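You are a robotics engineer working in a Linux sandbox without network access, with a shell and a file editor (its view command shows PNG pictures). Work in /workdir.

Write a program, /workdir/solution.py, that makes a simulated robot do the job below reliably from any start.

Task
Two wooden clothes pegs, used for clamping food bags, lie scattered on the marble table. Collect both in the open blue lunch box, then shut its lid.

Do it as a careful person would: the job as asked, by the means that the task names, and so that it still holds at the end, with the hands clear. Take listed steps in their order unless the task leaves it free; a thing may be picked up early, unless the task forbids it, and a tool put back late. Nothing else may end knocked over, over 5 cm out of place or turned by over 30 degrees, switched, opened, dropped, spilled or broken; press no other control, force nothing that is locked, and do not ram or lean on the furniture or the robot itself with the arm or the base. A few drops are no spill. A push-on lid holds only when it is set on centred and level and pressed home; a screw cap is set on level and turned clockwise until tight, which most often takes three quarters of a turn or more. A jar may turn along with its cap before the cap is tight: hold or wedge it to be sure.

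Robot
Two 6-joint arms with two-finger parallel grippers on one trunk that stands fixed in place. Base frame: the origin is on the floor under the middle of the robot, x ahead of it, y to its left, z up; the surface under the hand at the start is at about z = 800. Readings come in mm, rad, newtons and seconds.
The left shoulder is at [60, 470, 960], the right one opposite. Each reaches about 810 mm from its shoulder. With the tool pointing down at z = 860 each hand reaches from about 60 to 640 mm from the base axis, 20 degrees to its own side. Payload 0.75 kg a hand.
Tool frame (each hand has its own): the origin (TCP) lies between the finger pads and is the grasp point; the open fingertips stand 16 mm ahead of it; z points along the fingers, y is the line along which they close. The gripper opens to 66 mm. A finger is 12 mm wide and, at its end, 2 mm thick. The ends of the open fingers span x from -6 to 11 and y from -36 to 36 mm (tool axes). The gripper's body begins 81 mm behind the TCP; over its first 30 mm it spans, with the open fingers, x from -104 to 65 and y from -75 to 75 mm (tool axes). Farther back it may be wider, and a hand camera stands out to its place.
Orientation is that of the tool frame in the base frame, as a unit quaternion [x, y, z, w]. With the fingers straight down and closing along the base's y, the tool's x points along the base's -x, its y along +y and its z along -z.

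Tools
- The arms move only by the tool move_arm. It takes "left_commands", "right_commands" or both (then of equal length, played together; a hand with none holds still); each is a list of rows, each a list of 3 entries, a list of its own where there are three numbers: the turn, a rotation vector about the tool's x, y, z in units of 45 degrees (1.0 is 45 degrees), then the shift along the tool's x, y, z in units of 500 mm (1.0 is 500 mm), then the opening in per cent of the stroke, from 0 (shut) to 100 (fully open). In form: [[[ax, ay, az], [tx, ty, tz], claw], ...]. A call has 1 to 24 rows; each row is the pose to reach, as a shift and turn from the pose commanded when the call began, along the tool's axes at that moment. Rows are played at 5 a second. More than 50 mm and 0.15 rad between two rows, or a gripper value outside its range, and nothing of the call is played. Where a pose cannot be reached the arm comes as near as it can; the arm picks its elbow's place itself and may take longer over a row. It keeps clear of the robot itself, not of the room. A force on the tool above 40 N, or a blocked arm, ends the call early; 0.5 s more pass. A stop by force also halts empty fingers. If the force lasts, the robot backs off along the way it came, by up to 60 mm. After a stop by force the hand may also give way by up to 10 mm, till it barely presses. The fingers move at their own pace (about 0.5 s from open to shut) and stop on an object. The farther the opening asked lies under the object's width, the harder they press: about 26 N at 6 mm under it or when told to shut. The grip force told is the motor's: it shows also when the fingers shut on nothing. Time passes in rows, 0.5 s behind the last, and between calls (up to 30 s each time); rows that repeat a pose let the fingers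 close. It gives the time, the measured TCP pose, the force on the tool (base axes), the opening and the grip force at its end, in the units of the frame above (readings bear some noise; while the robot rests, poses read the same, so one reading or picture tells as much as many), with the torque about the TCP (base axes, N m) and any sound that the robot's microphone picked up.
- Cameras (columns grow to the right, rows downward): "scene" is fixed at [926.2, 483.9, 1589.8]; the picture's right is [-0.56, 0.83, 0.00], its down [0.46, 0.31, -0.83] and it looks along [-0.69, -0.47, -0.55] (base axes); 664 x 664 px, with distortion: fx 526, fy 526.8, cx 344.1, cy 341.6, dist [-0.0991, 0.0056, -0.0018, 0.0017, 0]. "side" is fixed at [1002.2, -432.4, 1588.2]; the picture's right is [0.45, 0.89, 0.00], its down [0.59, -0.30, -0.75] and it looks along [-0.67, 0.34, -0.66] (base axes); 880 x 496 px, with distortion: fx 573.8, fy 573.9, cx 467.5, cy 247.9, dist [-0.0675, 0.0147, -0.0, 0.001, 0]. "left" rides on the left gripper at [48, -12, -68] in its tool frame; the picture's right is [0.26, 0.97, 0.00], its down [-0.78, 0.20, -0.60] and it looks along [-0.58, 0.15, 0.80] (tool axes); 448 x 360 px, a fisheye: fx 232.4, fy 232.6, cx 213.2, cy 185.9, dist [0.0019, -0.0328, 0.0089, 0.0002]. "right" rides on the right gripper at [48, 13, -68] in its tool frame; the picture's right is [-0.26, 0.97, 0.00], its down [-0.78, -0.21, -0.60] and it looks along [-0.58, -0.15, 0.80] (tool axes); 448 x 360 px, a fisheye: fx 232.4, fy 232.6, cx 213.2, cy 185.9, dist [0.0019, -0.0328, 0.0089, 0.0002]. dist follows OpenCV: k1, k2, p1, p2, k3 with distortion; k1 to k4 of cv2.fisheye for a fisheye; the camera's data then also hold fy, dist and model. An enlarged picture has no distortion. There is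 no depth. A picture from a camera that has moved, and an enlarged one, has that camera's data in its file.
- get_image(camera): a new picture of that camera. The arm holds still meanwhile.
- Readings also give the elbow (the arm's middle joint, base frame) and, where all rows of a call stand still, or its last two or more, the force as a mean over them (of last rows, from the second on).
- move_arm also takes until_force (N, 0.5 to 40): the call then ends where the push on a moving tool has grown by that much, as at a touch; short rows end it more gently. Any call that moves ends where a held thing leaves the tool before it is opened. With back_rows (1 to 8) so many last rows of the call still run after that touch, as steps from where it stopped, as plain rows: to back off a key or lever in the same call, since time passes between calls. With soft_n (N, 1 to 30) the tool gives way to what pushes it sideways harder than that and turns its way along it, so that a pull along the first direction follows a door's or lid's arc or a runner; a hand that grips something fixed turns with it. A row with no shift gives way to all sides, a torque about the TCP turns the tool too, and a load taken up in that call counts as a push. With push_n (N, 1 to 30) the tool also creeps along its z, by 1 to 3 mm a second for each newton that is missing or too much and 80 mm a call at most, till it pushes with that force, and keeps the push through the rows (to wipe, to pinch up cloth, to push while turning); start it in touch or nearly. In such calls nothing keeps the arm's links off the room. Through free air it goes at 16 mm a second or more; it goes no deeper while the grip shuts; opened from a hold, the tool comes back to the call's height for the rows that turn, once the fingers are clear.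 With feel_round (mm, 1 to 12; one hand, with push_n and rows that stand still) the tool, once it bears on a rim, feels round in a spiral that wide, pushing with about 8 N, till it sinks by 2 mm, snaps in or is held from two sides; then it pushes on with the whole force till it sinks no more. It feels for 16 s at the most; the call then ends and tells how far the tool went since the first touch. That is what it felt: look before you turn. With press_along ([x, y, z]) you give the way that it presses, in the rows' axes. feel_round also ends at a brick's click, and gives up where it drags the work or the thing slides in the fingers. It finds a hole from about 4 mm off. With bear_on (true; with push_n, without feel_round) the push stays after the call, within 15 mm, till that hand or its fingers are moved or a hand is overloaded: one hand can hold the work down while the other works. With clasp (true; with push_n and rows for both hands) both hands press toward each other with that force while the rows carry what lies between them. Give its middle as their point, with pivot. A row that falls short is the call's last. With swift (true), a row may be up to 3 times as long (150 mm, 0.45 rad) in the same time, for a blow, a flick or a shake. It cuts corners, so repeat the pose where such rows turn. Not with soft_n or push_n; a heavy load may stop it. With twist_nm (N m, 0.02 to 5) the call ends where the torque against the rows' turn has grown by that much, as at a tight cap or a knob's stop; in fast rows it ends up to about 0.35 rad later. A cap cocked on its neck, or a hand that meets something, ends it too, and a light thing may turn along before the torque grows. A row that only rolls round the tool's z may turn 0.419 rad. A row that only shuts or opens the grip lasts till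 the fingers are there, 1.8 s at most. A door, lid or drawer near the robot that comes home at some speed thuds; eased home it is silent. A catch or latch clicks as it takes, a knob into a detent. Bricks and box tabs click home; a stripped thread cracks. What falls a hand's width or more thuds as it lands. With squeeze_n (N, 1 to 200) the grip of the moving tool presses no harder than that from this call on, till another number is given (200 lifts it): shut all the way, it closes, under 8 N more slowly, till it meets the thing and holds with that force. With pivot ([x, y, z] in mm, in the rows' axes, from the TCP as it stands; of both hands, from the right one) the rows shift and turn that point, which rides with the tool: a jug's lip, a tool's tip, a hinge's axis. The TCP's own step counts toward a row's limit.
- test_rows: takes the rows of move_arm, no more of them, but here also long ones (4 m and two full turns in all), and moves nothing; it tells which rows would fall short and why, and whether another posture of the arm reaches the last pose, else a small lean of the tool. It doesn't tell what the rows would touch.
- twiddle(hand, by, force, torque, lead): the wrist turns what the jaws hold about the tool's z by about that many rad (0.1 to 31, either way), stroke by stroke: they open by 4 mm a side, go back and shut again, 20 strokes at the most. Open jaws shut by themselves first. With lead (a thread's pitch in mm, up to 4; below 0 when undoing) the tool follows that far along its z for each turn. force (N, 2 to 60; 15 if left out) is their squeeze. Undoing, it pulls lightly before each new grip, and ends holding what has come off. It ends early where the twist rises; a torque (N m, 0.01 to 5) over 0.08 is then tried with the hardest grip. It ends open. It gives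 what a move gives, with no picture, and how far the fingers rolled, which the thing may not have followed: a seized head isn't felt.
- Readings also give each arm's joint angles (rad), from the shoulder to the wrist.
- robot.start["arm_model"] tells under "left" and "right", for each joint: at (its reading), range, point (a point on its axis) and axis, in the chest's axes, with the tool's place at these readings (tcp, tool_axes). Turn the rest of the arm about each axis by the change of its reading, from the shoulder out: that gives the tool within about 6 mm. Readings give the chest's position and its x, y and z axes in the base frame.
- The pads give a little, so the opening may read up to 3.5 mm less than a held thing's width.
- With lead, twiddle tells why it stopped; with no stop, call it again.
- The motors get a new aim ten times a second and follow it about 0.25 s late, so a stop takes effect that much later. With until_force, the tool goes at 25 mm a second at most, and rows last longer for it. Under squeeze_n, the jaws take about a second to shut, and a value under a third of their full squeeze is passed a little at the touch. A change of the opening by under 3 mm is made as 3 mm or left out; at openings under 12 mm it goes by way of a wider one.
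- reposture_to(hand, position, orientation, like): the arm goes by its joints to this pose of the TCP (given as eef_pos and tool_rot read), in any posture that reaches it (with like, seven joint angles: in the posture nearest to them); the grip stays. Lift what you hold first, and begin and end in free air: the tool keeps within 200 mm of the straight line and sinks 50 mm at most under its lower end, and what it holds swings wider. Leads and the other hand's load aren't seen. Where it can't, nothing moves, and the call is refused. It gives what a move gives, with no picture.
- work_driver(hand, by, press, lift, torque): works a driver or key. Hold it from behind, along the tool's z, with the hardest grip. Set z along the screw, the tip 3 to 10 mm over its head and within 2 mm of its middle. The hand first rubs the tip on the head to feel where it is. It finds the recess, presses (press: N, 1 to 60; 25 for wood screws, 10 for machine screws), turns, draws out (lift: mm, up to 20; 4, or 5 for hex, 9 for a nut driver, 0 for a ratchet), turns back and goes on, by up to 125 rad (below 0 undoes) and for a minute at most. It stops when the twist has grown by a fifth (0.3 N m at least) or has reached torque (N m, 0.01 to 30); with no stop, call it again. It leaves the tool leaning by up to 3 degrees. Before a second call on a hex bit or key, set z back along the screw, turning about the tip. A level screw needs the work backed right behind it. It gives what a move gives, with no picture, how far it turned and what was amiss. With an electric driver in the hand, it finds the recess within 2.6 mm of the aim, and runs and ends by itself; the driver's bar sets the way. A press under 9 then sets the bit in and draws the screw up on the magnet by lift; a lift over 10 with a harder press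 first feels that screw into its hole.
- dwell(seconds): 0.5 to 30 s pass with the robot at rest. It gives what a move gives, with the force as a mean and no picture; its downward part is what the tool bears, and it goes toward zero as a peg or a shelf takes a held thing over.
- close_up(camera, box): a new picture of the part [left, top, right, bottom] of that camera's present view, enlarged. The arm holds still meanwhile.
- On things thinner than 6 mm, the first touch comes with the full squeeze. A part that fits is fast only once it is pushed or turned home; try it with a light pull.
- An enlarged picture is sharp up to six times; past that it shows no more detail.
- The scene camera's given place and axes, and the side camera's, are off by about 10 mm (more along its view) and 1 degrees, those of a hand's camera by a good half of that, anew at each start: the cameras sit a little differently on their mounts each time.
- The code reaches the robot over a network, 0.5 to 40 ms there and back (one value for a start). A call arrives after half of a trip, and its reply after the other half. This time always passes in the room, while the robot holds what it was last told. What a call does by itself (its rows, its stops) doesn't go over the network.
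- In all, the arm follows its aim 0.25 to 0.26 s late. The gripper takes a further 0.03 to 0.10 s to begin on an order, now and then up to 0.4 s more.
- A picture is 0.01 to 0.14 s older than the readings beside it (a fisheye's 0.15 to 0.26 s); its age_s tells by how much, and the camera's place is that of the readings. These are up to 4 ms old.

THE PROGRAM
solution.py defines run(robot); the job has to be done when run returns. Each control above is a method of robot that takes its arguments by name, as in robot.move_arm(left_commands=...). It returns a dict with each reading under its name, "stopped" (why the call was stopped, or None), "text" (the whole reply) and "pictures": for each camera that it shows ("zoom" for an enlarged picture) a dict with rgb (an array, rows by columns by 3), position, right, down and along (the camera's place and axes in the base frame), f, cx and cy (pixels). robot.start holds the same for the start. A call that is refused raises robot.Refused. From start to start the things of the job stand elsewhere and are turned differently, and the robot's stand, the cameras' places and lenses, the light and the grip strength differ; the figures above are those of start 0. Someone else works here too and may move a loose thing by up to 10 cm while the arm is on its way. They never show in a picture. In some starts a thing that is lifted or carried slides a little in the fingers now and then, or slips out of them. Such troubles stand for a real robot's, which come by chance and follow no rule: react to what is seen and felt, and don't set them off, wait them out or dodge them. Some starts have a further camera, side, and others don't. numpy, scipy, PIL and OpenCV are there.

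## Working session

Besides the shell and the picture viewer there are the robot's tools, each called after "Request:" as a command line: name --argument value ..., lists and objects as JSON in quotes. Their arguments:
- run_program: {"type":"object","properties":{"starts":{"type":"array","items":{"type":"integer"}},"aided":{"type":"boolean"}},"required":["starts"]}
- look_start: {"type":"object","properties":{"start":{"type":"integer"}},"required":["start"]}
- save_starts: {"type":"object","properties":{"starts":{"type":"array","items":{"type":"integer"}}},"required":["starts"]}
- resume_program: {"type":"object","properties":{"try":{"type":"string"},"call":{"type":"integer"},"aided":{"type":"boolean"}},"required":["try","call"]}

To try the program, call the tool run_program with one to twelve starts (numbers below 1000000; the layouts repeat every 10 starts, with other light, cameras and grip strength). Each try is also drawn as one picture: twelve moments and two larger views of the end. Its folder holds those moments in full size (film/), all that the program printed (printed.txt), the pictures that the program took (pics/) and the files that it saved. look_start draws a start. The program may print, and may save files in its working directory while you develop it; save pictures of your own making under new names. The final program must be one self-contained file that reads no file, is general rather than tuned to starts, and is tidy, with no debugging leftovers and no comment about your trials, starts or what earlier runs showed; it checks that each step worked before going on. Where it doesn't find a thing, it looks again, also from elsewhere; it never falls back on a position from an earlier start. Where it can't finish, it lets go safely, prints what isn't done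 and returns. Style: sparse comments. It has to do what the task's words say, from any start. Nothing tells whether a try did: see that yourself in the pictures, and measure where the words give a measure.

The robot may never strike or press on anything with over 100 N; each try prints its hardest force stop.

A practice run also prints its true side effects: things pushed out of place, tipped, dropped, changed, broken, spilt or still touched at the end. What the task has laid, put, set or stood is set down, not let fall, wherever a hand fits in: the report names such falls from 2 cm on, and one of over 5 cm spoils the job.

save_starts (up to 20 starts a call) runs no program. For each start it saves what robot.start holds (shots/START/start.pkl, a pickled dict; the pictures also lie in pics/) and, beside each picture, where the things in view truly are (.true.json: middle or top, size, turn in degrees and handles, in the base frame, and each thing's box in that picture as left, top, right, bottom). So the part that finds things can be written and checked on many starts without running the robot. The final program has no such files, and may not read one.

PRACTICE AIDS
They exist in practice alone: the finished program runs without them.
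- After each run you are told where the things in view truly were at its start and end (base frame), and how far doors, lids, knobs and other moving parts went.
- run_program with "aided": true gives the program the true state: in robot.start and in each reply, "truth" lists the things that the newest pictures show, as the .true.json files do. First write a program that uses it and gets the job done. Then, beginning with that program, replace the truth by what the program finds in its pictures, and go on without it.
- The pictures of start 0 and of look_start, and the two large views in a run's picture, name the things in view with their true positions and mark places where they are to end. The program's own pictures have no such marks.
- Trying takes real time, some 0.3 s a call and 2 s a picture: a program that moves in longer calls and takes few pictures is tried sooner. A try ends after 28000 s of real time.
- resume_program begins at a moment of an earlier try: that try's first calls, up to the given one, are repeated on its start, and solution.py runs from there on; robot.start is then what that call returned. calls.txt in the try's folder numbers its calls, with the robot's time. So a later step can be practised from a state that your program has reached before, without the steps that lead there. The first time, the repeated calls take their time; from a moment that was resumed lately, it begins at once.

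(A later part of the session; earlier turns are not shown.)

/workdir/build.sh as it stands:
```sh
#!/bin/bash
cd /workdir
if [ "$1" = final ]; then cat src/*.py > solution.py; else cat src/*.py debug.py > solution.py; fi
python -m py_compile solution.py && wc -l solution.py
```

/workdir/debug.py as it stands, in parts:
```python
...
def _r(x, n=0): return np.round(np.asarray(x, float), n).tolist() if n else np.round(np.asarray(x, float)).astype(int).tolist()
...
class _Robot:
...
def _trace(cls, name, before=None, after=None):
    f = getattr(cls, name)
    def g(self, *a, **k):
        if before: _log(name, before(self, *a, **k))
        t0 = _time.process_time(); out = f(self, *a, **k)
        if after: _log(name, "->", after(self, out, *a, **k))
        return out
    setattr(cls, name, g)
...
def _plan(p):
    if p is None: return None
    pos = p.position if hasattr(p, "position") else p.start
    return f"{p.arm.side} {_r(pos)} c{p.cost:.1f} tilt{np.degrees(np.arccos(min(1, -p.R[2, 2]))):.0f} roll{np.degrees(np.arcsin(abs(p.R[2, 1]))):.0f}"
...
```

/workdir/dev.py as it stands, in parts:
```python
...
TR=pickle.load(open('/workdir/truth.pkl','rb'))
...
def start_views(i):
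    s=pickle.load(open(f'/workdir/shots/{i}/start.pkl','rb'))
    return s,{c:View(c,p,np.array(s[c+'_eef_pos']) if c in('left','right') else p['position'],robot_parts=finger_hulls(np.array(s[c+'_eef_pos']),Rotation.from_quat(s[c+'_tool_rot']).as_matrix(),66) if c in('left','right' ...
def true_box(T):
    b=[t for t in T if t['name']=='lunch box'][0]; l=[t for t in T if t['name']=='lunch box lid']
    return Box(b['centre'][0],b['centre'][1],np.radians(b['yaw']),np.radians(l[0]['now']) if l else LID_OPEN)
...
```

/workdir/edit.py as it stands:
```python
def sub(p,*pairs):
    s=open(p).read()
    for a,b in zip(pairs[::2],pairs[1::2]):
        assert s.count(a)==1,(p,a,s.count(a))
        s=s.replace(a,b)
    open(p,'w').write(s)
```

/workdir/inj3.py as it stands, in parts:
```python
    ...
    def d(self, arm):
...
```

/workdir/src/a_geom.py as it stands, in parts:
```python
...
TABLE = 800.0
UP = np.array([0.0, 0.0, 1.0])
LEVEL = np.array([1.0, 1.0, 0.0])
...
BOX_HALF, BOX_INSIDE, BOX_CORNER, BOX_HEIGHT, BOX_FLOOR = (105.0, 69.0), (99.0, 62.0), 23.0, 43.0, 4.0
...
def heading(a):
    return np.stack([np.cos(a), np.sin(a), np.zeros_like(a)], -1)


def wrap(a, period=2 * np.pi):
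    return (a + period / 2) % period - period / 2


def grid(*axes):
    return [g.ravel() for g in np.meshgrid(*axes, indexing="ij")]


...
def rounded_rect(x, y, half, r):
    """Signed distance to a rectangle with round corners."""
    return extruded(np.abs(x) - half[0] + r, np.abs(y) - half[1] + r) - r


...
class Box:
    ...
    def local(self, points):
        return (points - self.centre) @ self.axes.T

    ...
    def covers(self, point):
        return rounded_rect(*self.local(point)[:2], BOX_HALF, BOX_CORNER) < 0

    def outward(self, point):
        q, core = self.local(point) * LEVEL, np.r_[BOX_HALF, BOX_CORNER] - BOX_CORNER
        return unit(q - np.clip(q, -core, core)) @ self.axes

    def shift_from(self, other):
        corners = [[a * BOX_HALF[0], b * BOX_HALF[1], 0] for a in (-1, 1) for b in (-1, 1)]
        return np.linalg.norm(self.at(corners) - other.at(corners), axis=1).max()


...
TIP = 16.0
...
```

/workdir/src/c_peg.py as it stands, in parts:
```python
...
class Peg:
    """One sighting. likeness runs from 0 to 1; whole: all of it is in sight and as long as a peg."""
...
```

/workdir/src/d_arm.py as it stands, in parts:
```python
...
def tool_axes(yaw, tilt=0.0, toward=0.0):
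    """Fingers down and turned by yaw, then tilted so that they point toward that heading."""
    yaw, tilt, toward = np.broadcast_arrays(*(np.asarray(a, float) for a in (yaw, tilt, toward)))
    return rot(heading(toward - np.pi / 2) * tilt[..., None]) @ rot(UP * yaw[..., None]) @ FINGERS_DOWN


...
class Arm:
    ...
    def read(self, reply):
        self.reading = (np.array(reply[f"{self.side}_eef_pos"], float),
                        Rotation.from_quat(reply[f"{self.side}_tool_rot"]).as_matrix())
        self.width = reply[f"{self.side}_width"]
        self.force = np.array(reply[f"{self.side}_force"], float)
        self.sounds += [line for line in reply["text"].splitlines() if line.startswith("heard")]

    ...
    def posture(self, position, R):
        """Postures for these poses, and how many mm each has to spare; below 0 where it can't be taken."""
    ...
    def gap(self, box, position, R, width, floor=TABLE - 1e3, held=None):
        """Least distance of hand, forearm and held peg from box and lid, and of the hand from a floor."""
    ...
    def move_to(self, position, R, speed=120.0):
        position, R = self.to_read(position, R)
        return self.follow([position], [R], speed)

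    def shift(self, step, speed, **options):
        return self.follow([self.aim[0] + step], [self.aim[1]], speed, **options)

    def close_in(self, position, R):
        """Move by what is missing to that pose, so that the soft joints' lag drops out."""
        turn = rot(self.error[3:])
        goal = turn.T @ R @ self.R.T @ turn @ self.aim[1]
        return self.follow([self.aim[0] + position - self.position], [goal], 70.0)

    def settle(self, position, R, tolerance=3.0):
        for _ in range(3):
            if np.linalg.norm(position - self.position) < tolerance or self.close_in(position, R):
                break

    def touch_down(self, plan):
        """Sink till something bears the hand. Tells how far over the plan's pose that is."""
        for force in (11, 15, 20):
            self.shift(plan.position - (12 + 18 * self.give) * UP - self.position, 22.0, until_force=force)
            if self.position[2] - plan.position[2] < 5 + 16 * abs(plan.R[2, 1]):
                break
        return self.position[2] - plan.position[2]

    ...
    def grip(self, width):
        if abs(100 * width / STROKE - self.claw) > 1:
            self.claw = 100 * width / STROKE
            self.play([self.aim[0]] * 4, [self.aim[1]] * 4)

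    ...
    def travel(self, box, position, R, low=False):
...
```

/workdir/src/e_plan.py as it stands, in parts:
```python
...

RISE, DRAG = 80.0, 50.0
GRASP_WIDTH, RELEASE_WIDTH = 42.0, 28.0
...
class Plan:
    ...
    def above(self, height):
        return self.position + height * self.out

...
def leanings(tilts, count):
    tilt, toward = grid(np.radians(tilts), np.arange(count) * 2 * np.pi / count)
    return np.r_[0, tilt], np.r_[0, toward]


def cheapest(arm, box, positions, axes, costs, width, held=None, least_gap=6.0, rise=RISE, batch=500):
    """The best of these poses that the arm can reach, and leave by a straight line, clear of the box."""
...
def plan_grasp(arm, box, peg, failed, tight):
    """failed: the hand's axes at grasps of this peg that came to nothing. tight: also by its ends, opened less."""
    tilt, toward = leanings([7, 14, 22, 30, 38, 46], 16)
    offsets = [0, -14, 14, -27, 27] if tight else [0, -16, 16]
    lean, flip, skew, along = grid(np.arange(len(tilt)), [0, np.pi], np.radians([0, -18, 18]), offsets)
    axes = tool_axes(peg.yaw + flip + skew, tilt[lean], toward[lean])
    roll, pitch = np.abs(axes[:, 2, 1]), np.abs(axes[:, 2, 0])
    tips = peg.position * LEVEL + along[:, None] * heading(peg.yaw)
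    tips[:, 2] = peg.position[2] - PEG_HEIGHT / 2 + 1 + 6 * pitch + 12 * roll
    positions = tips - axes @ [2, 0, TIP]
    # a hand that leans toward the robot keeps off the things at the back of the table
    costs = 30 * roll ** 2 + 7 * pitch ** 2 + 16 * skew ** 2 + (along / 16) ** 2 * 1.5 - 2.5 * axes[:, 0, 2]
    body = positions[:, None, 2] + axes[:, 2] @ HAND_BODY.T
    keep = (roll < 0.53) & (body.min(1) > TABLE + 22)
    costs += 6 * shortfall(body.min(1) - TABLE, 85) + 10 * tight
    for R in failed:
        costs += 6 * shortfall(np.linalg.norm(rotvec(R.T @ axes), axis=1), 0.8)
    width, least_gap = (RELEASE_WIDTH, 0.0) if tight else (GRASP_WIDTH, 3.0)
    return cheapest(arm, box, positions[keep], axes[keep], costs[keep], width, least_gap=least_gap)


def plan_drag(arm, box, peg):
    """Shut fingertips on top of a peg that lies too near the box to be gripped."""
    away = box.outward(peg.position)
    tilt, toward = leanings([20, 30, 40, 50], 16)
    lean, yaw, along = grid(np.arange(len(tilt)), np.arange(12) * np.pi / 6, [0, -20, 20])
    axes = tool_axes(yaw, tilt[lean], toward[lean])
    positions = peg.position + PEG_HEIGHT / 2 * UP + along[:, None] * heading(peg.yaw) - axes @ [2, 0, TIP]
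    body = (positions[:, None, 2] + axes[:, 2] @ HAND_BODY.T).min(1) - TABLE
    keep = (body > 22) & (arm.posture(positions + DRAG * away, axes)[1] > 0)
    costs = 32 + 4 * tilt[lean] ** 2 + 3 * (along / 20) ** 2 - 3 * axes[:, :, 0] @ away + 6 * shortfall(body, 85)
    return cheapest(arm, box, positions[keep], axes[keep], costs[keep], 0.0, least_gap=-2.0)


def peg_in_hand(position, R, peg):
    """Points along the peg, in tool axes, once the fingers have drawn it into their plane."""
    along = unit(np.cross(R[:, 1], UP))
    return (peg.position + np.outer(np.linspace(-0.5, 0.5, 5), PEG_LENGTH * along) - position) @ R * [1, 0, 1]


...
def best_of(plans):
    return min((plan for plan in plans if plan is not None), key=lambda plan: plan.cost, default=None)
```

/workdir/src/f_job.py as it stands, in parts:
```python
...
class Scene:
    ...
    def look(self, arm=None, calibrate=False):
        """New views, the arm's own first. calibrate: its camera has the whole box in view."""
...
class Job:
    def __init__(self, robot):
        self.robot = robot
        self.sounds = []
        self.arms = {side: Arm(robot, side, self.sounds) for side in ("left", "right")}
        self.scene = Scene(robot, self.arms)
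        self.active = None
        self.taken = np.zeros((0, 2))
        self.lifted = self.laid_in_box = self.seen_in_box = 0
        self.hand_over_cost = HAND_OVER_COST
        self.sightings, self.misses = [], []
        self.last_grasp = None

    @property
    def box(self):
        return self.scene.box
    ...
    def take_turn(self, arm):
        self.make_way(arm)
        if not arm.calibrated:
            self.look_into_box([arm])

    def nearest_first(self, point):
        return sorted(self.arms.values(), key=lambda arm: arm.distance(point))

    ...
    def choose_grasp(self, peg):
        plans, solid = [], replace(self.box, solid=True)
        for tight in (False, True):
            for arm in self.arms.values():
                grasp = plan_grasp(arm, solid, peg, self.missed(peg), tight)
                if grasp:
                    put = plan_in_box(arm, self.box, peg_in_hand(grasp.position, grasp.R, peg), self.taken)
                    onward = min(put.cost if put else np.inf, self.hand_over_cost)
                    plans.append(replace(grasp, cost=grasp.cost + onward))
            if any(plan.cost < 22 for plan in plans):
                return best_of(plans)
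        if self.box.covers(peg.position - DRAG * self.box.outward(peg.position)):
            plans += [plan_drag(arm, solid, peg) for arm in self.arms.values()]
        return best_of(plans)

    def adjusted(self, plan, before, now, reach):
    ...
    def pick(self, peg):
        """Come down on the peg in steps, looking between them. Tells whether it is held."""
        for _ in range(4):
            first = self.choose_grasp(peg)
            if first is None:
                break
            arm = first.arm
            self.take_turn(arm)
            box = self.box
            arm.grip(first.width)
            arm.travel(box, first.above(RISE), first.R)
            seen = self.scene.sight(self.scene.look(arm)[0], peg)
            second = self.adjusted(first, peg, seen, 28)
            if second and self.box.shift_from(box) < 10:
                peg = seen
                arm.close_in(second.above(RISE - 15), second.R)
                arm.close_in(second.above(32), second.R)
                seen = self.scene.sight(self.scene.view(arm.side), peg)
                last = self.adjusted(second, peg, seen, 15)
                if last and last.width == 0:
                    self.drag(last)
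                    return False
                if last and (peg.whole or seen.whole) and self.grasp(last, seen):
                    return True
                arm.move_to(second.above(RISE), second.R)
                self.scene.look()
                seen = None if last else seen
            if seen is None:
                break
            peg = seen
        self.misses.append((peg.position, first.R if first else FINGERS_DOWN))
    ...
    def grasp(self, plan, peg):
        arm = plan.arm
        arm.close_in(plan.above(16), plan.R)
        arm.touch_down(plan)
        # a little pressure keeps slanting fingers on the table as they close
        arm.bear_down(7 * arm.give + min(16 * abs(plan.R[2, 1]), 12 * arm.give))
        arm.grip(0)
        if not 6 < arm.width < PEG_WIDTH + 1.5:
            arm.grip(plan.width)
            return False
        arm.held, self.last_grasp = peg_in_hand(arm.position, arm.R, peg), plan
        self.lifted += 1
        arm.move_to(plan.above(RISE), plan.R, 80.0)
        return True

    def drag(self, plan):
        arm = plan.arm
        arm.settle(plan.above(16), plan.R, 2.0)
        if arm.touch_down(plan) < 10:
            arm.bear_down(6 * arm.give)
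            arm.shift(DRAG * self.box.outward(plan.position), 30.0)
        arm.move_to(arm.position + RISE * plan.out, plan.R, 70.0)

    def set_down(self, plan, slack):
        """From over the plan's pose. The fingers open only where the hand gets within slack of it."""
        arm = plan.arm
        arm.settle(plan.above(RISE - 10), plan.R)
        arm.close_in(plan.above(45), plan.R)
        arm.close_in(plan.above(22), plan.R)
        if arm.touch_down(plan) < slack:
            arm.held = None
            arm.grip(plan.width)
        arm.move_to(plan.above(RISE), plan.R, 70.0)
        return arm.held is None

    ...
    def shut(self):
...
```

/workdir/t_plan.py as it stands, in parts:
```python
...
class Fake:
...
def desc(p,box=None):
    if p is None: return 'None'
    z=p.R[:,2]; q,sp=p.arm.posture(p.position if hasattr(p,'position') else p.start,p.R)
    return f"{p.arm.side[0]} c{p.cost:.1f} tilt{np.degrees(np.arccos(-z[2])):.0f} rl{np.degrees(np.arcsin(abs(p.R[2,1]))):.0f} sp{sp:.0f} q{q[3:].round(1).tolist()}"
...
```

View /workdir/runs/017_start95/film.png

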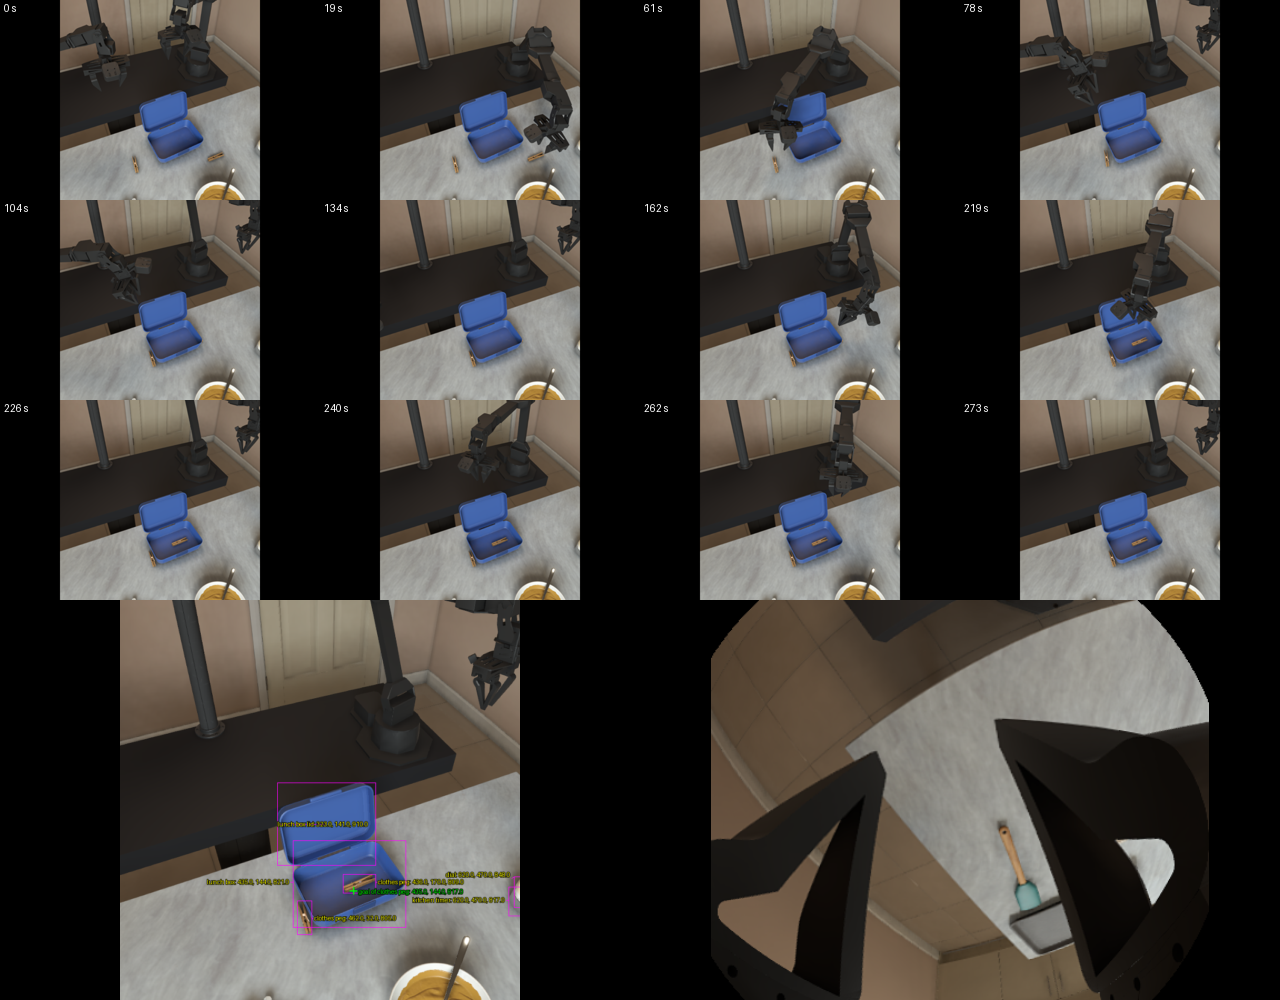

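```bash
cd /workdir && sed -n 70,78p runs/017_start95/calls.txt | cut -c1-200 && cat > solution.py <<'EOF'
import numpy as np, cv2
def run(robot):
    s = robot.start
    print({k: s[k] for k in s if k.startswith("right_")})
    ims = []
    def shot():
        p = robot.close_up(camera="scene", box=[150, 430, 350, 630])["pictures"]["zoom"]["rgb"]
        q = robot.get_image(camera="right")["pictures"]["right"]["rgb"]
        ims.append(np.hstack([cv2.resize(p, (360, 360)), q]))
    shot()
    r = robot.move_arm(right_commands=[[[0,0,0],[0,0,0],0]]*4)
    print(r["text"])
    shot()
    cv2.imwrite("mine.png", np.vstack(ims)[..., ::-1])
EOF
```

```text
70 88.9 s dwell
71 88.9 s get_image
72 90.1 s move_arm
73 91.9 s move_arm
74 93.6 s move_arm
75 95.3 s move_arm
76 97.3 s move_arm
77 99.0 s move_arm
78 99.0 s get_image
```

Request:
resume_program --try "017_start95" --call 74 --aided true

```text
start 95: the program ran to its end; ended at 96 s after 5 calls; force stops 0; side effects: bag peg is still touched; picture: runs/018_start95/film.png
truly, at the start (base frame, mm): clothes peg middle [561.0, 273.0, 805.0], turned -91.0 degrees; lunch box middle [432.0, 150.0, 821.0], turned 93.0 degrees; clothes peg middle [460.0, -39.0, 805.0], turned -8.0 degrees; lunch box lid middle [320.0, 144.0, 910.0], turned to 105.0 degrees (shut 0.0, open 105.0)
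truly, at the end (base frame, mm): clothes peg middle [438.0, 256.0, 805.0], turned 4.0 degrees; lunch box middle [431.0, 141.0, 822.0], turned 91.0 degrees; clothes peg middle [456.0, 21.0, 805.0], turned -23.0 degrees; lunch box lid middle [320.0, 139.0, 910.0], turned to 105.0 degrees (shut 0.0, open 105.0); ice lolly mould middle [704.0, -72.0, 813.0], turned -137.0 degrees; spoon middle [719.0, 196.0, 857.0], turned -50.0 degrees; linen drawer middle [507.0, -295.0, 698.0], slid to 0.0 (shut 0.0, open 340.0); bowl middle [752.0, 157.0, 837.0], turned -90.0 degrees; dial middle [620.0, 470.0, 848.0], turned to 0.0 degrees (shut 0.0, open 355.0); lolly stick middle [614.0, -385.0, 821.0], turned -87.0 degrees; banana middle [600.0, 630.0, 819.0], turned -78.0 degrees; lolly stick middle [634.0, -385.0, 821.0], turned -92.0 degrees; saucer middle [645.0, -385.0, 810.0], turned -90.0 degrees; lolly stick middle [655.0, -385.0, 821.0], turned -88.0 degrees; kitchen timer middle [620.0, 470.0, 817.0], turned -102.0 degrees; lolly stick middle [676.0, -385.0, 821.0], turned -94.0 degrees
truly, parts that move: lunch box lid turns from 0 (shut) to 105 (open) degrees: 105 at the start, 105 to 105 on the way, 105 at the end; linen drawer slides from 0 (shut) to 340 (open) mm: 0 at the start, 0 to 0 on the way, 0 at the end; dial turns from 0 (shut) to 355 (open) degrees: 0 at the start, 0 to 0 on the way, 0 at the end
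{'right_eef_pos': [466.9, -0.5, 828.9], 'right_tool_rot': [0.268, 0.915, 0.285, -0.094], 'right_force': [-2.2, -5.8, 14.0], 'right_wrist_torque': [-0.5, 0.2, 0.04], 'right_width': 42.7, 'right_gripper_force': 2.9, 'right_joint angles': [0.712, 0.864, 0.0, 1.107, 0.628, 0.864, 0.939], 'right_elbow': [261.9, -296.0, 1110.0]}
t: 95.4
left_eef_pos: [299.5, 539.7, 1101.0]
left_tool_rot: [-0.134, 0.991, 0.021, 0.017]
left_force: [0.4, 1.0, 0.8]
left_mean force: [0.8, 0.97, 1.61]
left_wrist_torque: [-0.11, 0.02, -0.01]
left_width: 42.0
left_gripper_force: 0.2
left_joint angles: [-0.253, -0.379, 0.0, 1.817, -0.037, 1.665, 0.009]
left_elbow: [6.0, 455.9, 1260.9]
right_eef_pos: [468.5, 0.2, 827.8]
right_tool_rot: [0.265, 0.915, 0.289, -0.092]
right_force: [1.2, -1.2, 9.2]
right_mean force: [0.35, -1.96, 9.45]
right_wrist_torque: [-0.17, 0.24, 0.23]
right_width: 0.0
right_gripper_force: 16.0
right_joint angles: [0.712, 0.867, 0.0, 1.107, 0.635, 0.853, 0.923]
right_elbow: [262.1, -295.1, 1108.1]
right joints allow a turn about the tool's z of: [2.094, -3.84]
chest position: [-0.1, 0.1, 960.0]
chest axes: [[1.0, 0.0, 0.0001], [0.0, 1.0, 0.0], [-0.0001, 0.0, 1.0]]
```

View /workdir/runs/018_start95/mine.png

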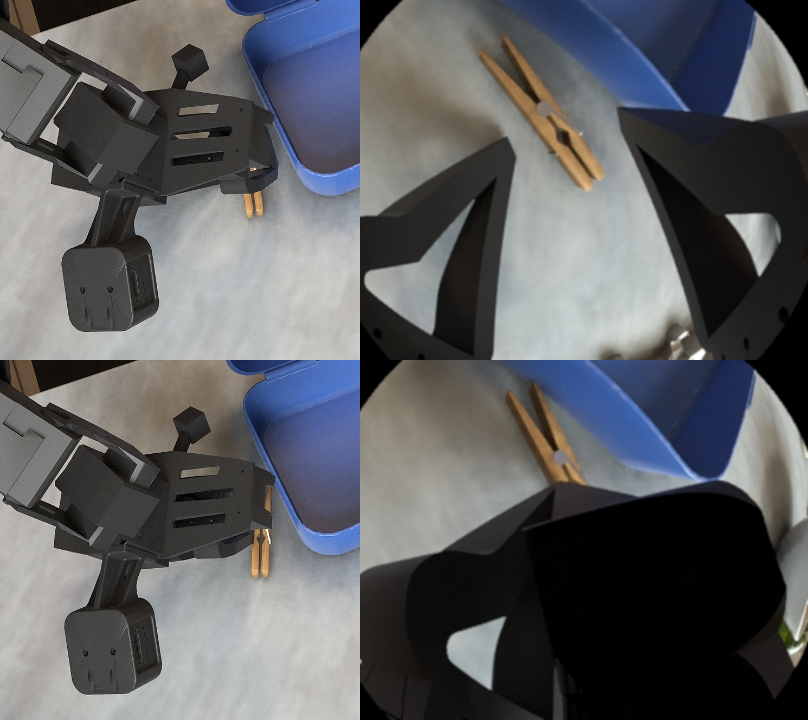

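```bash
cd /workdir && cat > solution.py <<'EOF'
import numpy as np, cv2
from scipy.spatial.transform import Rotation
def run(robot):
    s = robot.start
    R = Rotation.from_quat(s["right_tool_rot"]).as_matrix()
    ims = []
    def show(r): print(r["right_eef_pos"], r["right_force"], r["right_width"], r["stopped"] if "stopped" in r else "")
    def shot():
        p = robot.close_up(camera="side", box=[490, 150, 610, 270])["pictures"]["zoom"]["rgb"]
        q = robot.get_image(camera="right")["pictures"]["right"]["rgb"]
        ims.append(np.hstack([cv2.resize(p, (360, 360)), q]))
    def down(d, claw, **k):
        n = max(2, int(d / 4))
        show(robot.move_arm(right_commands=[[[0,0,0],(R.T @ [0, 0, -d * (i + 1) / n] / 500).tolist(), claw] for i in range(n)], **k))
    show(s); shot()
    show(robot.move_arm(right_commands=[[[0,0,0],[0,0,0],33]]*4))
    down(19, 33)
    shot()
    show(robot.move_arm(right_commands=[[[0,0,0],[0,0,0],0]]*4))
    down(-40, 0)
    shot()
    cv2.imwrite("mine.png", np.vstack(ims)[..., ::-1])
EOF
```

```text
(no output)
```

Request:
resume_program --try "017_start95" --call 73 --aided true

```text
start 95: the program ran to its end; ended at 97 s after 10 calls; force stops 0; side effects: none; picture: runs/019_start95/film.png
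truly, at the start (base frame, mm): clothes peg middle [561.0, 273.0, 805.0], turned -91.0 degrees; lunch box middle [432.0, 150.0, 821.0], turned 93.0 degrees; clothes peg middle [460.0, -39.0, 805.0], turned -8.0 degrees; lunch box lid middle [320.0, 144.0, 910.0], turned to 105.0 degrees (shut 0.0, open 105.0)
truly, at the end (base frame, mm): clothes peg middle [438.0, 256.0, 805.0], turned 4.0 degrees; lunch box middle [431.0, 146.0, 822.0], turned 92.0 degrees; clothes peg middle [461.0, 31.0, 805.0], turned -14.0 degrees; lunch box lid middle [319.0, 142.0, 910.0], turned to 105.0 degrees (shut 0.0, open 105.0); ice lolly mould middle [704.0, -72.0, 813.0], turned -137.0 degrees; linen drawer middle [507.0, -295.0, 698.0], slid to 0.0 (shut 0.0, open 340.0); spoon middle [719.0, 196.0, 857.0], turned -50.0 degrees; bowl middle [752.0, 157.0, 837.0], turned -90.0 degrees; lolly stick middle [614.0, -385.0, 821.0], turned -87.0 degrees; dial middle [620.0, 470.0, 848.0], turned to 0.0 degrees (shut 0.0, open 355.0); lolly stick middle [634.0, -385.0, 821.0], turned -92.0 degrees; banana middle [600.0, 630.0, 819.0], turned -78.0 degrees; saucer middle [645.0, -385.0, 810.0], turned -90.0 degrees; lolly stick middle [655.0, -385.0, 821.0], turned -88.0 degrees; kitchen timer middle [620.0, 470.0, 817.0], turned -102.0 degrees; lolly stick middle [676.0, -385.0, 821.0], turned -94.0 degrees
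truly, parts that move: lunch box lid turns from 0 (shut) to 105 (open) degrees: 105 at the start, 105 to 105 on the way, 105 at the end; linen drawer slides from 0 (shut) to 340 (open) mm: 0 at the start, 0 to 0 on the way, 0 at the end; dial turns from 0 (shut) to 355 (open) degrees: 0 at the start, 0 to 0 on the way, 0 at the end
[466.2, -0.8, 828.7] [15.0, 12.7, 0.6] 41.5 stopped in row 6 (right hand): the force on the tool changed by as much as was asked; the commanded pose now lies on the row's line, as far along as the tool got
[465.7, -2.2, 828.2] [0.8, 0.4, -1.1] 21.4 None
[465.9, -0.8, 824.1] [-0.2, -1.3, 7.5] 21.7 None
[466.7, -1.6, 820.3] [-4.2, -3.6, 4.3] 0.0 None
[462.4, -5.5, 829.3] [-0.3, -0.1, -8.7] 0.0 None
```

View /workdir/runs/019_start95/mine.png

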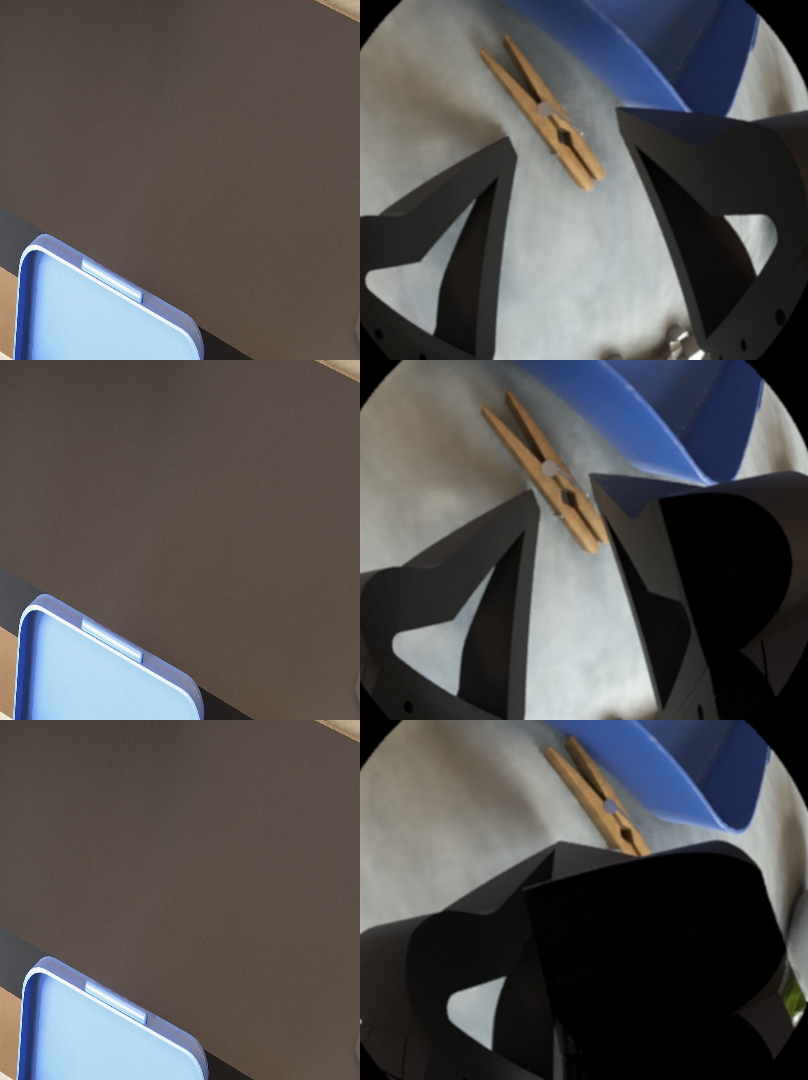

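```bash
cd /workdir && cat > t_roll.py <<'EOF'
import re,glob,collections
tab=collections.defaultdict(list)
for r in sorted(glob.glob('runs/0*/log.txt')):
    last=None; td=None
    for l in open(r):
        m=re.search(r'choose_grasp -> (\w+) .* c([\d.]+) tilt(\d+) roll(\d+)',l)
        if m: last=m
        m=re.search(r'touch_down -> \(\[(.*?)\]',l)
        if m: td=m[1]
        m=re.search(r"\] grasp -> \((\w+), '(\w+)', ([\d.]+)",l)
        if m and last: tab[int(last[4])//4*4].append((m[1]=='True',r[5:16],last[2],last[3],td))
for k in sorted(tab):
    v=tab[k]; print(k,len(v),sum(x[0] for x in v),[x[1:] for x in v if not x[0] or k>=16][:14])
EOF
python t_roll.py; cat t_mc.py
```

```text
0 76 76 []
4 13 13 []
8 6 6 []
12 22 16 [('010_start25', '10.4', '22', '-2, 5, 13'), ('011_start35', '9.3', '22', '-2, 1, 15'), ('011_start35', '10.1', '22', '-4, 3, 6'), ('011_start35', '10.3', '22', '-1, 0, 19'), ('011_start35', '9.9', '22', '-1, 1, 8'), ('011_start35', '9.6', '22', '0, -1, 14')]
16 3 3 [('010_start25', '12.6', '22', '0, 3, 0'), ('014_start85', '11.1', '22', '0, 2, 0'), ('015_start86', '12.6', '38', '-6, 1, 4')]
20 4 4 [('011_start49', '15.8', '22', '0, 0, 5'), ('013_start67', '6.0', '22', '-1, -2, 3'), ('014_start77', '6.5', '22', '-1, -3, 2'), ('017_start97', '26.8', '22', '1, 2, -2')]
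24 1 0 [('017_start95', '34.7', '30', '1, -6, 7')]
from dev import *
from t_plan import Fake, desc
rng=np.random.default_rng(int(sys.argv[1])); res=[]
for i in range(10):
    s,V=start_views(i); box=true_box(TR[i]); arms=[Arm(Fake(s),n,[]) for n in('left','right')]
    for t in [t for t in TR[i] if t['name']=='clothes peg']:
        for k in range(3):
            while True:
                p=box.centre+5*UP+rng.uniform(60,200)*heading(rng.uniform(0,6.3)); yaw=rng.uniform(0,6.3)
                if p[0]<270: continue
                pts=p+np.outer(np.linspace(-36,36,5),heading(yaw)); q=box.local(pts); d=rounded_rect(q[:,0],q[:,1],BOX_HALF,23).min()
                if d>float(sys.argv[2]) and d<float(sys.argv[3]): break
            peg=Peg(p,yaw,72,1,True); out=[]; best=99
            for a in arms:
                sb=replace(box,solid=True); g=plan_grasp(a,sb,peg,[],False) or plan_grasp(a,sb,peg,[],True)
                if g is None:
                    dr=plan_drag(a,sb,peg)
                    if dr: best=min(best,60)
                if g is None: continue
                put=plan_in_box(a,box,peg_in_hand(g.position,g.R,peg),[])
                out.append(f"{desc(g)[:26]} gap{a.gap(box,g.position,g.R,42):.0f} put {put and round(put.cost,1)}"); best=min(best,g.cost+(put.cost if put else 30))
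            res.append(best)
            if best>90: print(i,p[:2].round(),'local',box.local(p)[:2].round(),'d',round(d),'yaw',round(np.degrees(wrap(yaw-box.yaw,np.pi))),flush=True)
print(np.percentile(res,[50,75,90]),'none',np.mean(np.array(res)>=99),'drag',np.mean(np.array(res)==60))
```

```bash
cd /workdir && cat edit.py && cp -r src /tmp/src_bak3 && python - <<'EOF'
from edit import sub
import re
s=open('src/e_plan.py').read()
a=s.index('def plan_drag'); b=s.index('def peg_in_hand')
s=s[:a]+'''def plan_nudge(arm, box, origin, way):
    """Shut fingertips just short of a wall, outside or inside, that lies that way from the origin."""
    tilt, toward = leanings([12, 24, 36], 12)
    line = origin * LEVEL + (TABLE + 27) * UP + np.outer(np.arange(-10, 320, 2), way)
    within = np.array([box.covers(point) for point in line])
    starts = np.array([line[within][0] - 22 * way, line[within][-1] - 28 * way])
    lean, yaw, start = grid(np.arange(len(tilt)), np.arange(12) * np.pi / 6, [0, 1])
    axes = tool_axes(yaw, tilt[lean], toward[lean])
    positions = starts[start] - axes @ [2, 0, TIP]
    ends = positions + (NUDGE + 22) * way
    keep = arm.posture(ends, axes)[1] > 0
    costs = 4 * tilt[lean] ** 2 + 4 * start
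    return cheapest(arm, box, positions[keep], axes[keep], costs[keep], 0.0, least_gap=4.0)


'''+s[b:]
s=s.replace('RISE, DRAG = 80.0, 50.0','RISE, NUDGE = 80.0, 30.0').replace('keep = (roll < 0.53)','keep = (roll < 0.4)')
open('src/e_plan.py','w').write(s)

s=open('src/f_job.py').read()
s=s.replace('''            if any(plan.cost < 22 for plan in plans):
                return best_of(plans)
        if self.box.covers(peg.position - DRAG * self.box.outward(peg.position)):
            plans += [plan_drag(arm, solid, peg) for arm in self.arms.values()]
        return best_of(plans)
''','''            if any(plan.cost < 22 for plan in plans):
                break
        return best_of(plans)
''')
s=s.replace('''            first = self.choose_grasp(peg)
            if first is None:
''','''            first = self.choose_grasp(peg)
            if (first is None or first.cost > 30) and not self.nudged and self.nudge_box(peg):
                continue
            if first is None:
''')
s=s.replace('''                if last and last.width == 0:
                    self.drag(last)
                    return False
''','')
s=s.replace('''        arm.close_in(plan.above(16), plan.R)
        arm.touch_down(plan)
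        # a little''','''        arm.close_in(plan.position + 18 * UP, plan.R)
        arm.touch_down(plan)
        # a little''')
a=s.index('    def drag(self'); b=s.index('    def set_down')
s=s[:a]+'''    def nudge_box(self, peg):
        """Slide the box a little away from a peg that it hems in. Tells whether the hand went there."""
        box, way = self.box, -self.box.outward(peg.position)
        if not box.covers(peg.position + 75 * way):
            return False
        plan = best_of(plan_nudge(arm, box, peg.position, way) for arm in self.arms.values())
        if plan is None:
            return False
        arm = plan.arm
        if self.go_shut(plan, plan.above(RISE)):
            free = next(d for d in range(45) if d == 44 or arm.gap(box, plan.position + d * way, plan.R, 0) < -2)
            arm.close_in(plan.above(35), plan.R)
            arm.settle(plan.position, plan.R)
            arm.shift((free + NUDGE) * way, 30.0)
            arm.shift(-12 * way, 30.0)
            arm.move_to(arm.position + RISE * plan.out, plan.R, 70.0)
            self.nudged = True
            self.scene.look()
        return True

'''+s[b:]
s=s.replace('''        for _ in range(4):
            box = self.box
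            plan = best_of(planner(arm, box) for arm in self.arms.values())
            if plan is None:
                break
            self.take_turn(plan.arm)
            plan.arm.grip(0)
            plan.arm.travel(self.box, entry(plan), plan.R)
            self.scene.look(plan.arm)
            if self.box.shift_from(box) < 10:
                return plan
''','''        for _ in range(4):
            plan = best_of(planner(arm, self.box) for arm in self.arms.values())
            if plan is None:
                break
            if self.go_shut(plan, entry(plan)):
                return plan
''')
s=s.replace('''    def nearest_first(self, point):''','''    def go_shut(self, plan, position):
        """Take the plan's hand there, shut. Tells whether the box still stands where it did."""
        box = self.box
        self.take_turn(plan.arm)
        plan.arm.grip(0)
        plan.arm.travel(self.box, position, plan.R)
        self.scene.look(plan.arm)
        return self.box.shift_from(box) < 10

    def nearest_first(self, point):''')
s=s.replace('''        self.last_grasp = None

''','''        self.last_grasp = None
        self.nudged = False

''')
open('src/f_job.py','w').write(s)
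s=open('debug.py').read()
s=re.sub(r'_trace\(Job, "drag".*\n','_trace(Job, "nudge_box", lambda j, p: _r(j.box.local(p.position)), lambda j, o, p: (o, _r(j.box.local(p.position))))\n_trace(Job, "go_shut", lambda j, p, q: _plan(p), None)\n',s)
open('debug.py','w').write(s)
EOF
./build.sh; cat dev.py | head -30; head -12 t_plan.py
```

```text
def sub(p,*pairs):
    s=open(p).read()
    for a,b in zip(pairs[::2],pairs[1::2]):
        assert s.count(a)==1,(p,a,s.count(a))
        s=s.replace(a,b)
    open(p,'w').write(s)
1524 solution.py
import pickle, glob, time, sys
src=''.join(open(f).read() for f in sorted(glob.glob('/workdir/src/*.py')))
exec(compile(src,'sol','exec'))
TR=pickle.load(open('/workdir/truth.pkl','rb'))
def finger_hulls(p,R,w): return tuple(np.split(p+finger_points(w,np.arange(0,90,5))@R.T,2))
def start_views(i):
    s=pickle.load(open(f'/workdir/shots/{i}/start.pkl','rb'))
    return s,{c:View(c,p,np.array(s[c+'_eef_pos']) if c in('left','right') else p['position'],robot_parts=finger_hulls(np.array(s[c+'_eef_pos']),Rotation.from_quat(s[c+'_tool_rot']).as_matrix(),66) if c in('left','right') else ()) for c,p in s['pictures'].items()}
def true_box(T):
    b=[t for t in T if t['name']=='lunch box'][0]; l=[t for t in T if t['name']=='lunch box lid']
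    return Box(b['centre'][0],b['centre'][1],np.radians(b['yaw']),np.radians(l[0]['now']) if l else LID_OPEN)
PRI={c:(np.zeros(6),np.array([7,7,7,.012,.012,.012]) if c in('scene','side') else np.array([7,7,7,.05,.05,.04])) for c in('scene','side','left','right')}
def draw(o,box):
    im=o.view.rgb[:,:,::-1].copy(); im=cv2.resize(im,None,fx=2,fy=2,interpolation=cv2.INTER_CUBIC)
    for p,f in zip(o.points,o.firm): cv2.circle(im,tuple((p*2+.5).round().astype(int)),1,(0,0,255) if f else (0,255,255),-1)
    for V in (box.at(BODY_SHAPE),box.on_lid(LID_SHAPE)):
        for p in o.view.project(V): cv2.circle(im,tuple((p*2+.5).round().astype(int)),1,(0,255,0),-1)
    if len(o.points):
        lo=np.maximum(o.points.min(0)*2-40,0).astype(int); n=int((np.ptp(o.points,axis=0)*2+80).max()); im=im[lo[1]:lo[1]+n,lo[0]:lo[0]+n]
        im=cv2.copyMakeBorder(im,0,n-im.shape[0],0,n-im.shape[1],0)
    return im
def load_views(run):
    return [(n,View(**d),Box(*b),t) for n,d,b,t in pickle.load(open(f'/workdir/runs/{run}/views.pkl','rb'))]
def sheet(ims,cols,W,out,labels=None):
    ims=[cv2.resize(np.ascontiguousarray(i),(W,int(W*i.shape[0]/i.shape[1])),interpolation=cv2.INTER_AREA) for i in ims]
    for k,i in enumerate(ims):
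        if labels: cv2.putText(i,str(labels[k]),(3,14),0,0.45,(0,255,255),1)
    H=max(i.shape[0] for i in ims); ims=[cv2.copyMakeBorder(i,0,H-i.shape[0],0,0,0) for i in ims]
    while len(ims)%cols: ims.append(ims[0]*0)
    cv2.imwrite(out,np.vstack([np.hstack(ims[i:i+cols]) for i in range(0,len(ims),cols)]))
from dev import *
class Fake:
    def __init__(s,st): s.start=st
def desc(p,box=None):
    if p is None: return 'None'
    z=p.R[:,2]; q,sp=p.arm.posture(p.position if hasattr(p,'position') else p.start,p.R)
    return f"{p.arm.side[0]} c{p.cost:.1f} tilt{np.degrees(np.arccos(-z[2])):.0f} rl{np.degrees(np.arcsin(abs(p.R[2,1]))):.0f} sp{sp:.0f} q{q[3:].round(1).tolist()}"
if __name__=='__main__':
  for i in range(10):
    s,V=start_views(i); box=true_box(TR[i]); arms=[Arm(Fake(s),n,[]) for n in('left','right')]
    if i==0:
        for a in arms: q,sp=a.posture(a.position,a.R); print(q.round(3),s[a.side+'_joint angles'],a.pose_at(q)[0]-a.position, abs(a.pose_at(q)[1]-a.R).max())
```

```bash
cd /workdir && export OMP_NUM_THREADS=1 OPENBLAS_NUM_THREADS=1 && cat > t_mc3.py <<'EOF'
from dev import *
from t_plan import Fake, desc
rng=np.random.default_rng(int(sys.argv[1])); res=[]
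class S: pass
for i in range(10):
    s,V=start_views(i); box0=true_box(TR[i]); job=Job(Fake(s))
    for k in range(4):
        box=job.scene.box=box0
        while True:
            p=box.centre+5*UP+rng.uniform(60,200)*heading(rng.uniform(0,6.3)); yaw=rng.uniform(0,6.3)
            if p[0]<270: continue
            pts=p+np.outer(np.linspace(-36,36,5),heading(yaw)); q=box.local(pts); d=rounded_rect(q[:,0],q[:,1],BOX_HALF,23).min()
            if d>float(sys.argv[2]) and d<float(sys.argv[3]): break
        peg=Peg(p,yaw,72,1,True); g=job.choose_grasp(peg)
        if g and g.cost<=30: res.append('direct'); continue
        way=-box.outward(p); n=best_of(plan_nudge(a,box,p,way) for a in job.arms.values())
        if n is None or not box.covers(p+75*way): res.append('nonudge'+('+' if g else '-')); g2=None
        else:
            job.scene.box=replace(box,x=box.x+28*way[0],y=box.y+28*way[1]); g2=job.choose_grasp(peg); res.append('nudge'+('+' if g2 else '-'))
        print(i,p[:2].round(),'local',box.local(p)[:2].round(),'d',round(d),'yaw',round(np.degrees(wrap(yaw-box.yaw,np.pi))),'|',desc(g)[:22],'|',desc(n)[:22],n and box.covers(n.position),'|',desc(g2)[:22],flush=True)
import collections; print(collections.Counter(res))
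EOF
nproc; (python t_mc3.py 1 1 20 > /tmp/m1 & python t_mc3.py 2 20 45 > /tmp/m2 & wait); cat /tmp/m1 /tmp/m2
```

```text
1
1 [564. -77.] local [129.  -5.] d 12 yaw -70 | r c35.0 tilt30 rl6 sp1 | r c7.7 tilt24 rl21 sp5 True | r c14.8 tilt30 rl2 sp1
2 [524. -36.] local [-54. 100.] d 9 yaw -39 | None | r c8.7 tilt24 rl21 sp2 True | None
3 [442. -97.] local [-127.   56.] d 20 yaw -87 | r c32.1 tilt22 rl22 sp | r c5.9 tilt24 rl24 sp2 False | r c12.7 tilt14 rl14 sp
3 [332. -78.] local [-17.  81.] d 2 yaw -16 | None | r c8.1 tilt24 rl0 sp78 True | None
4 [451.  20.] local [-22. 119.] d 15 yaw -75 | r c37.6 tilt30 rl4 sp3 | l c7.7 tilt12 rl12 sp9 True | r c17.6 tilt30 rl4 sp5
4 [486.  52.] local [-69. 111.] d 16 yaw 50 | None | l c8.2 tilt12 rl12 sp9 True | r c24.2 tilt30 rl3 sp8
5 [326. 120.] local [-24. 108.] d 16 yaw 40 | None | l c8.0 tilt12 rl12 sp8 True | l c20.7 tilt30 rl14 sp
5 [523. 170.] local [ 16. -92.] d 20 yaw 5 | l c36.2 tilt30 rl24 sp | l c7.0 tilt12 rl6 sp34 False | l c9.5 tilt14 rl11 sp2
5 [329. 106.] local [-38. 105.] d 7 yaw 54 | None | l c7.5 tilt12 rl12 sp7 True | l c18.7 tilt30 rl16 sp
6 [ 488. -121.] local [75. 94.] d 1 yaw -53 | None | r c9.1 tilt24 rl12 sp1 True | None
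6 [330.  -3.] local [-117.   49.] d 12 yaw 79 | None | l c4.5 tilt24 rl24 sp5 False | r c10.6 tilt14 rl13 sp
6 [450. -49.] local [ -4. 112.] d 12 yaw 59 | None | r c8.5 tilt24 rl12 sp9 True | None
7 [ 393. -244.] local [-95.  81.] d 14 yaw 22 | r c33.5 tilt30 rl9 sp1 | r c9.1 tilt24 rl12 sp8 True | r c26.1 tilt38 rl22 sp
7 [ 344. -225.] local [-61. 122.] d 17 yaw -79 | r c31.4 tilt30 rl6 sp4 | r c8.6 tilt24 rl12 sp8 True | r c10.7 tilt30 rl15 sp
7 [ 373. -174.] local [-22.  77.] d 4 yaw 7 | None | r c8.1 tilt24 rl12 sp7 True | None
8 [361. 103.] local [  6. 103.] d 16 yaw 30 | None | r c8.0 tilt24 rl12 sp3 True | l c45.4 tilt30 rl13 sp
8 [536.  80.] local [128. -25.] d 6 yaw -62 | l c33.7 tilt30 rl22 sp | l c6.0 tilt36 rl17 sp4 False | l c13.5 tilt22 rl20 sp
Counter({'direct': 23, 'nudge+': 12, 'nudge-': 5})
1 [403.  77.] local [-50. 127.] d 33 yaw 45 | l c39.3 tilt30 rl14 sp | r c8.5 tilt24 rl21 sp5 True | l c17.7 tilt30 rl14 sp
3 [ 278. -105.] local [ 22. 126.] d 34 yaw 39 | None | l c8.4 tilt24 rl21 sp7 True | r c20.6 tilt30 rl6 sp3
5 [332.  63.] local [-82. 104.] d 28 yaw 29 | None | l c10.6 tilt24 rl21 sp True | l c19.5 tilt38 rl23 sp
6 [495. -58.] local [ 32. 141.] d 37 yaw -74 | None | r c8.1 tilt24 rl12 sp9 True | l c22.0 tilt38 rl23 sp
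6 [437. -11.] local [-42. 126.] d 25 yaw -64 | l c34.2 tilt30 rl8 sp3 | l c8.2 tilt24 rl12 sp2 True | l c14.0 tilt30 rl1 sp2
8 [421. 148.] local [ 82. 100.] d 31 yaw -4 | None | r c12.7 tilt36 rl0 sp2 True | l c42.2 tilt38 rl22 sp
9 [600.  89.] local [-95. 138.] d 34 yaw -76 | None | l c10.1 tilt0 rl0 sp33 True | None
Counter({'direct': 33, 'nudge+': 6, 'nudge-': 1})
```

```bash
cd /workdir && ./build.sh && cat inj3.py >> solution.py
```

```text
1524 solution.py
```

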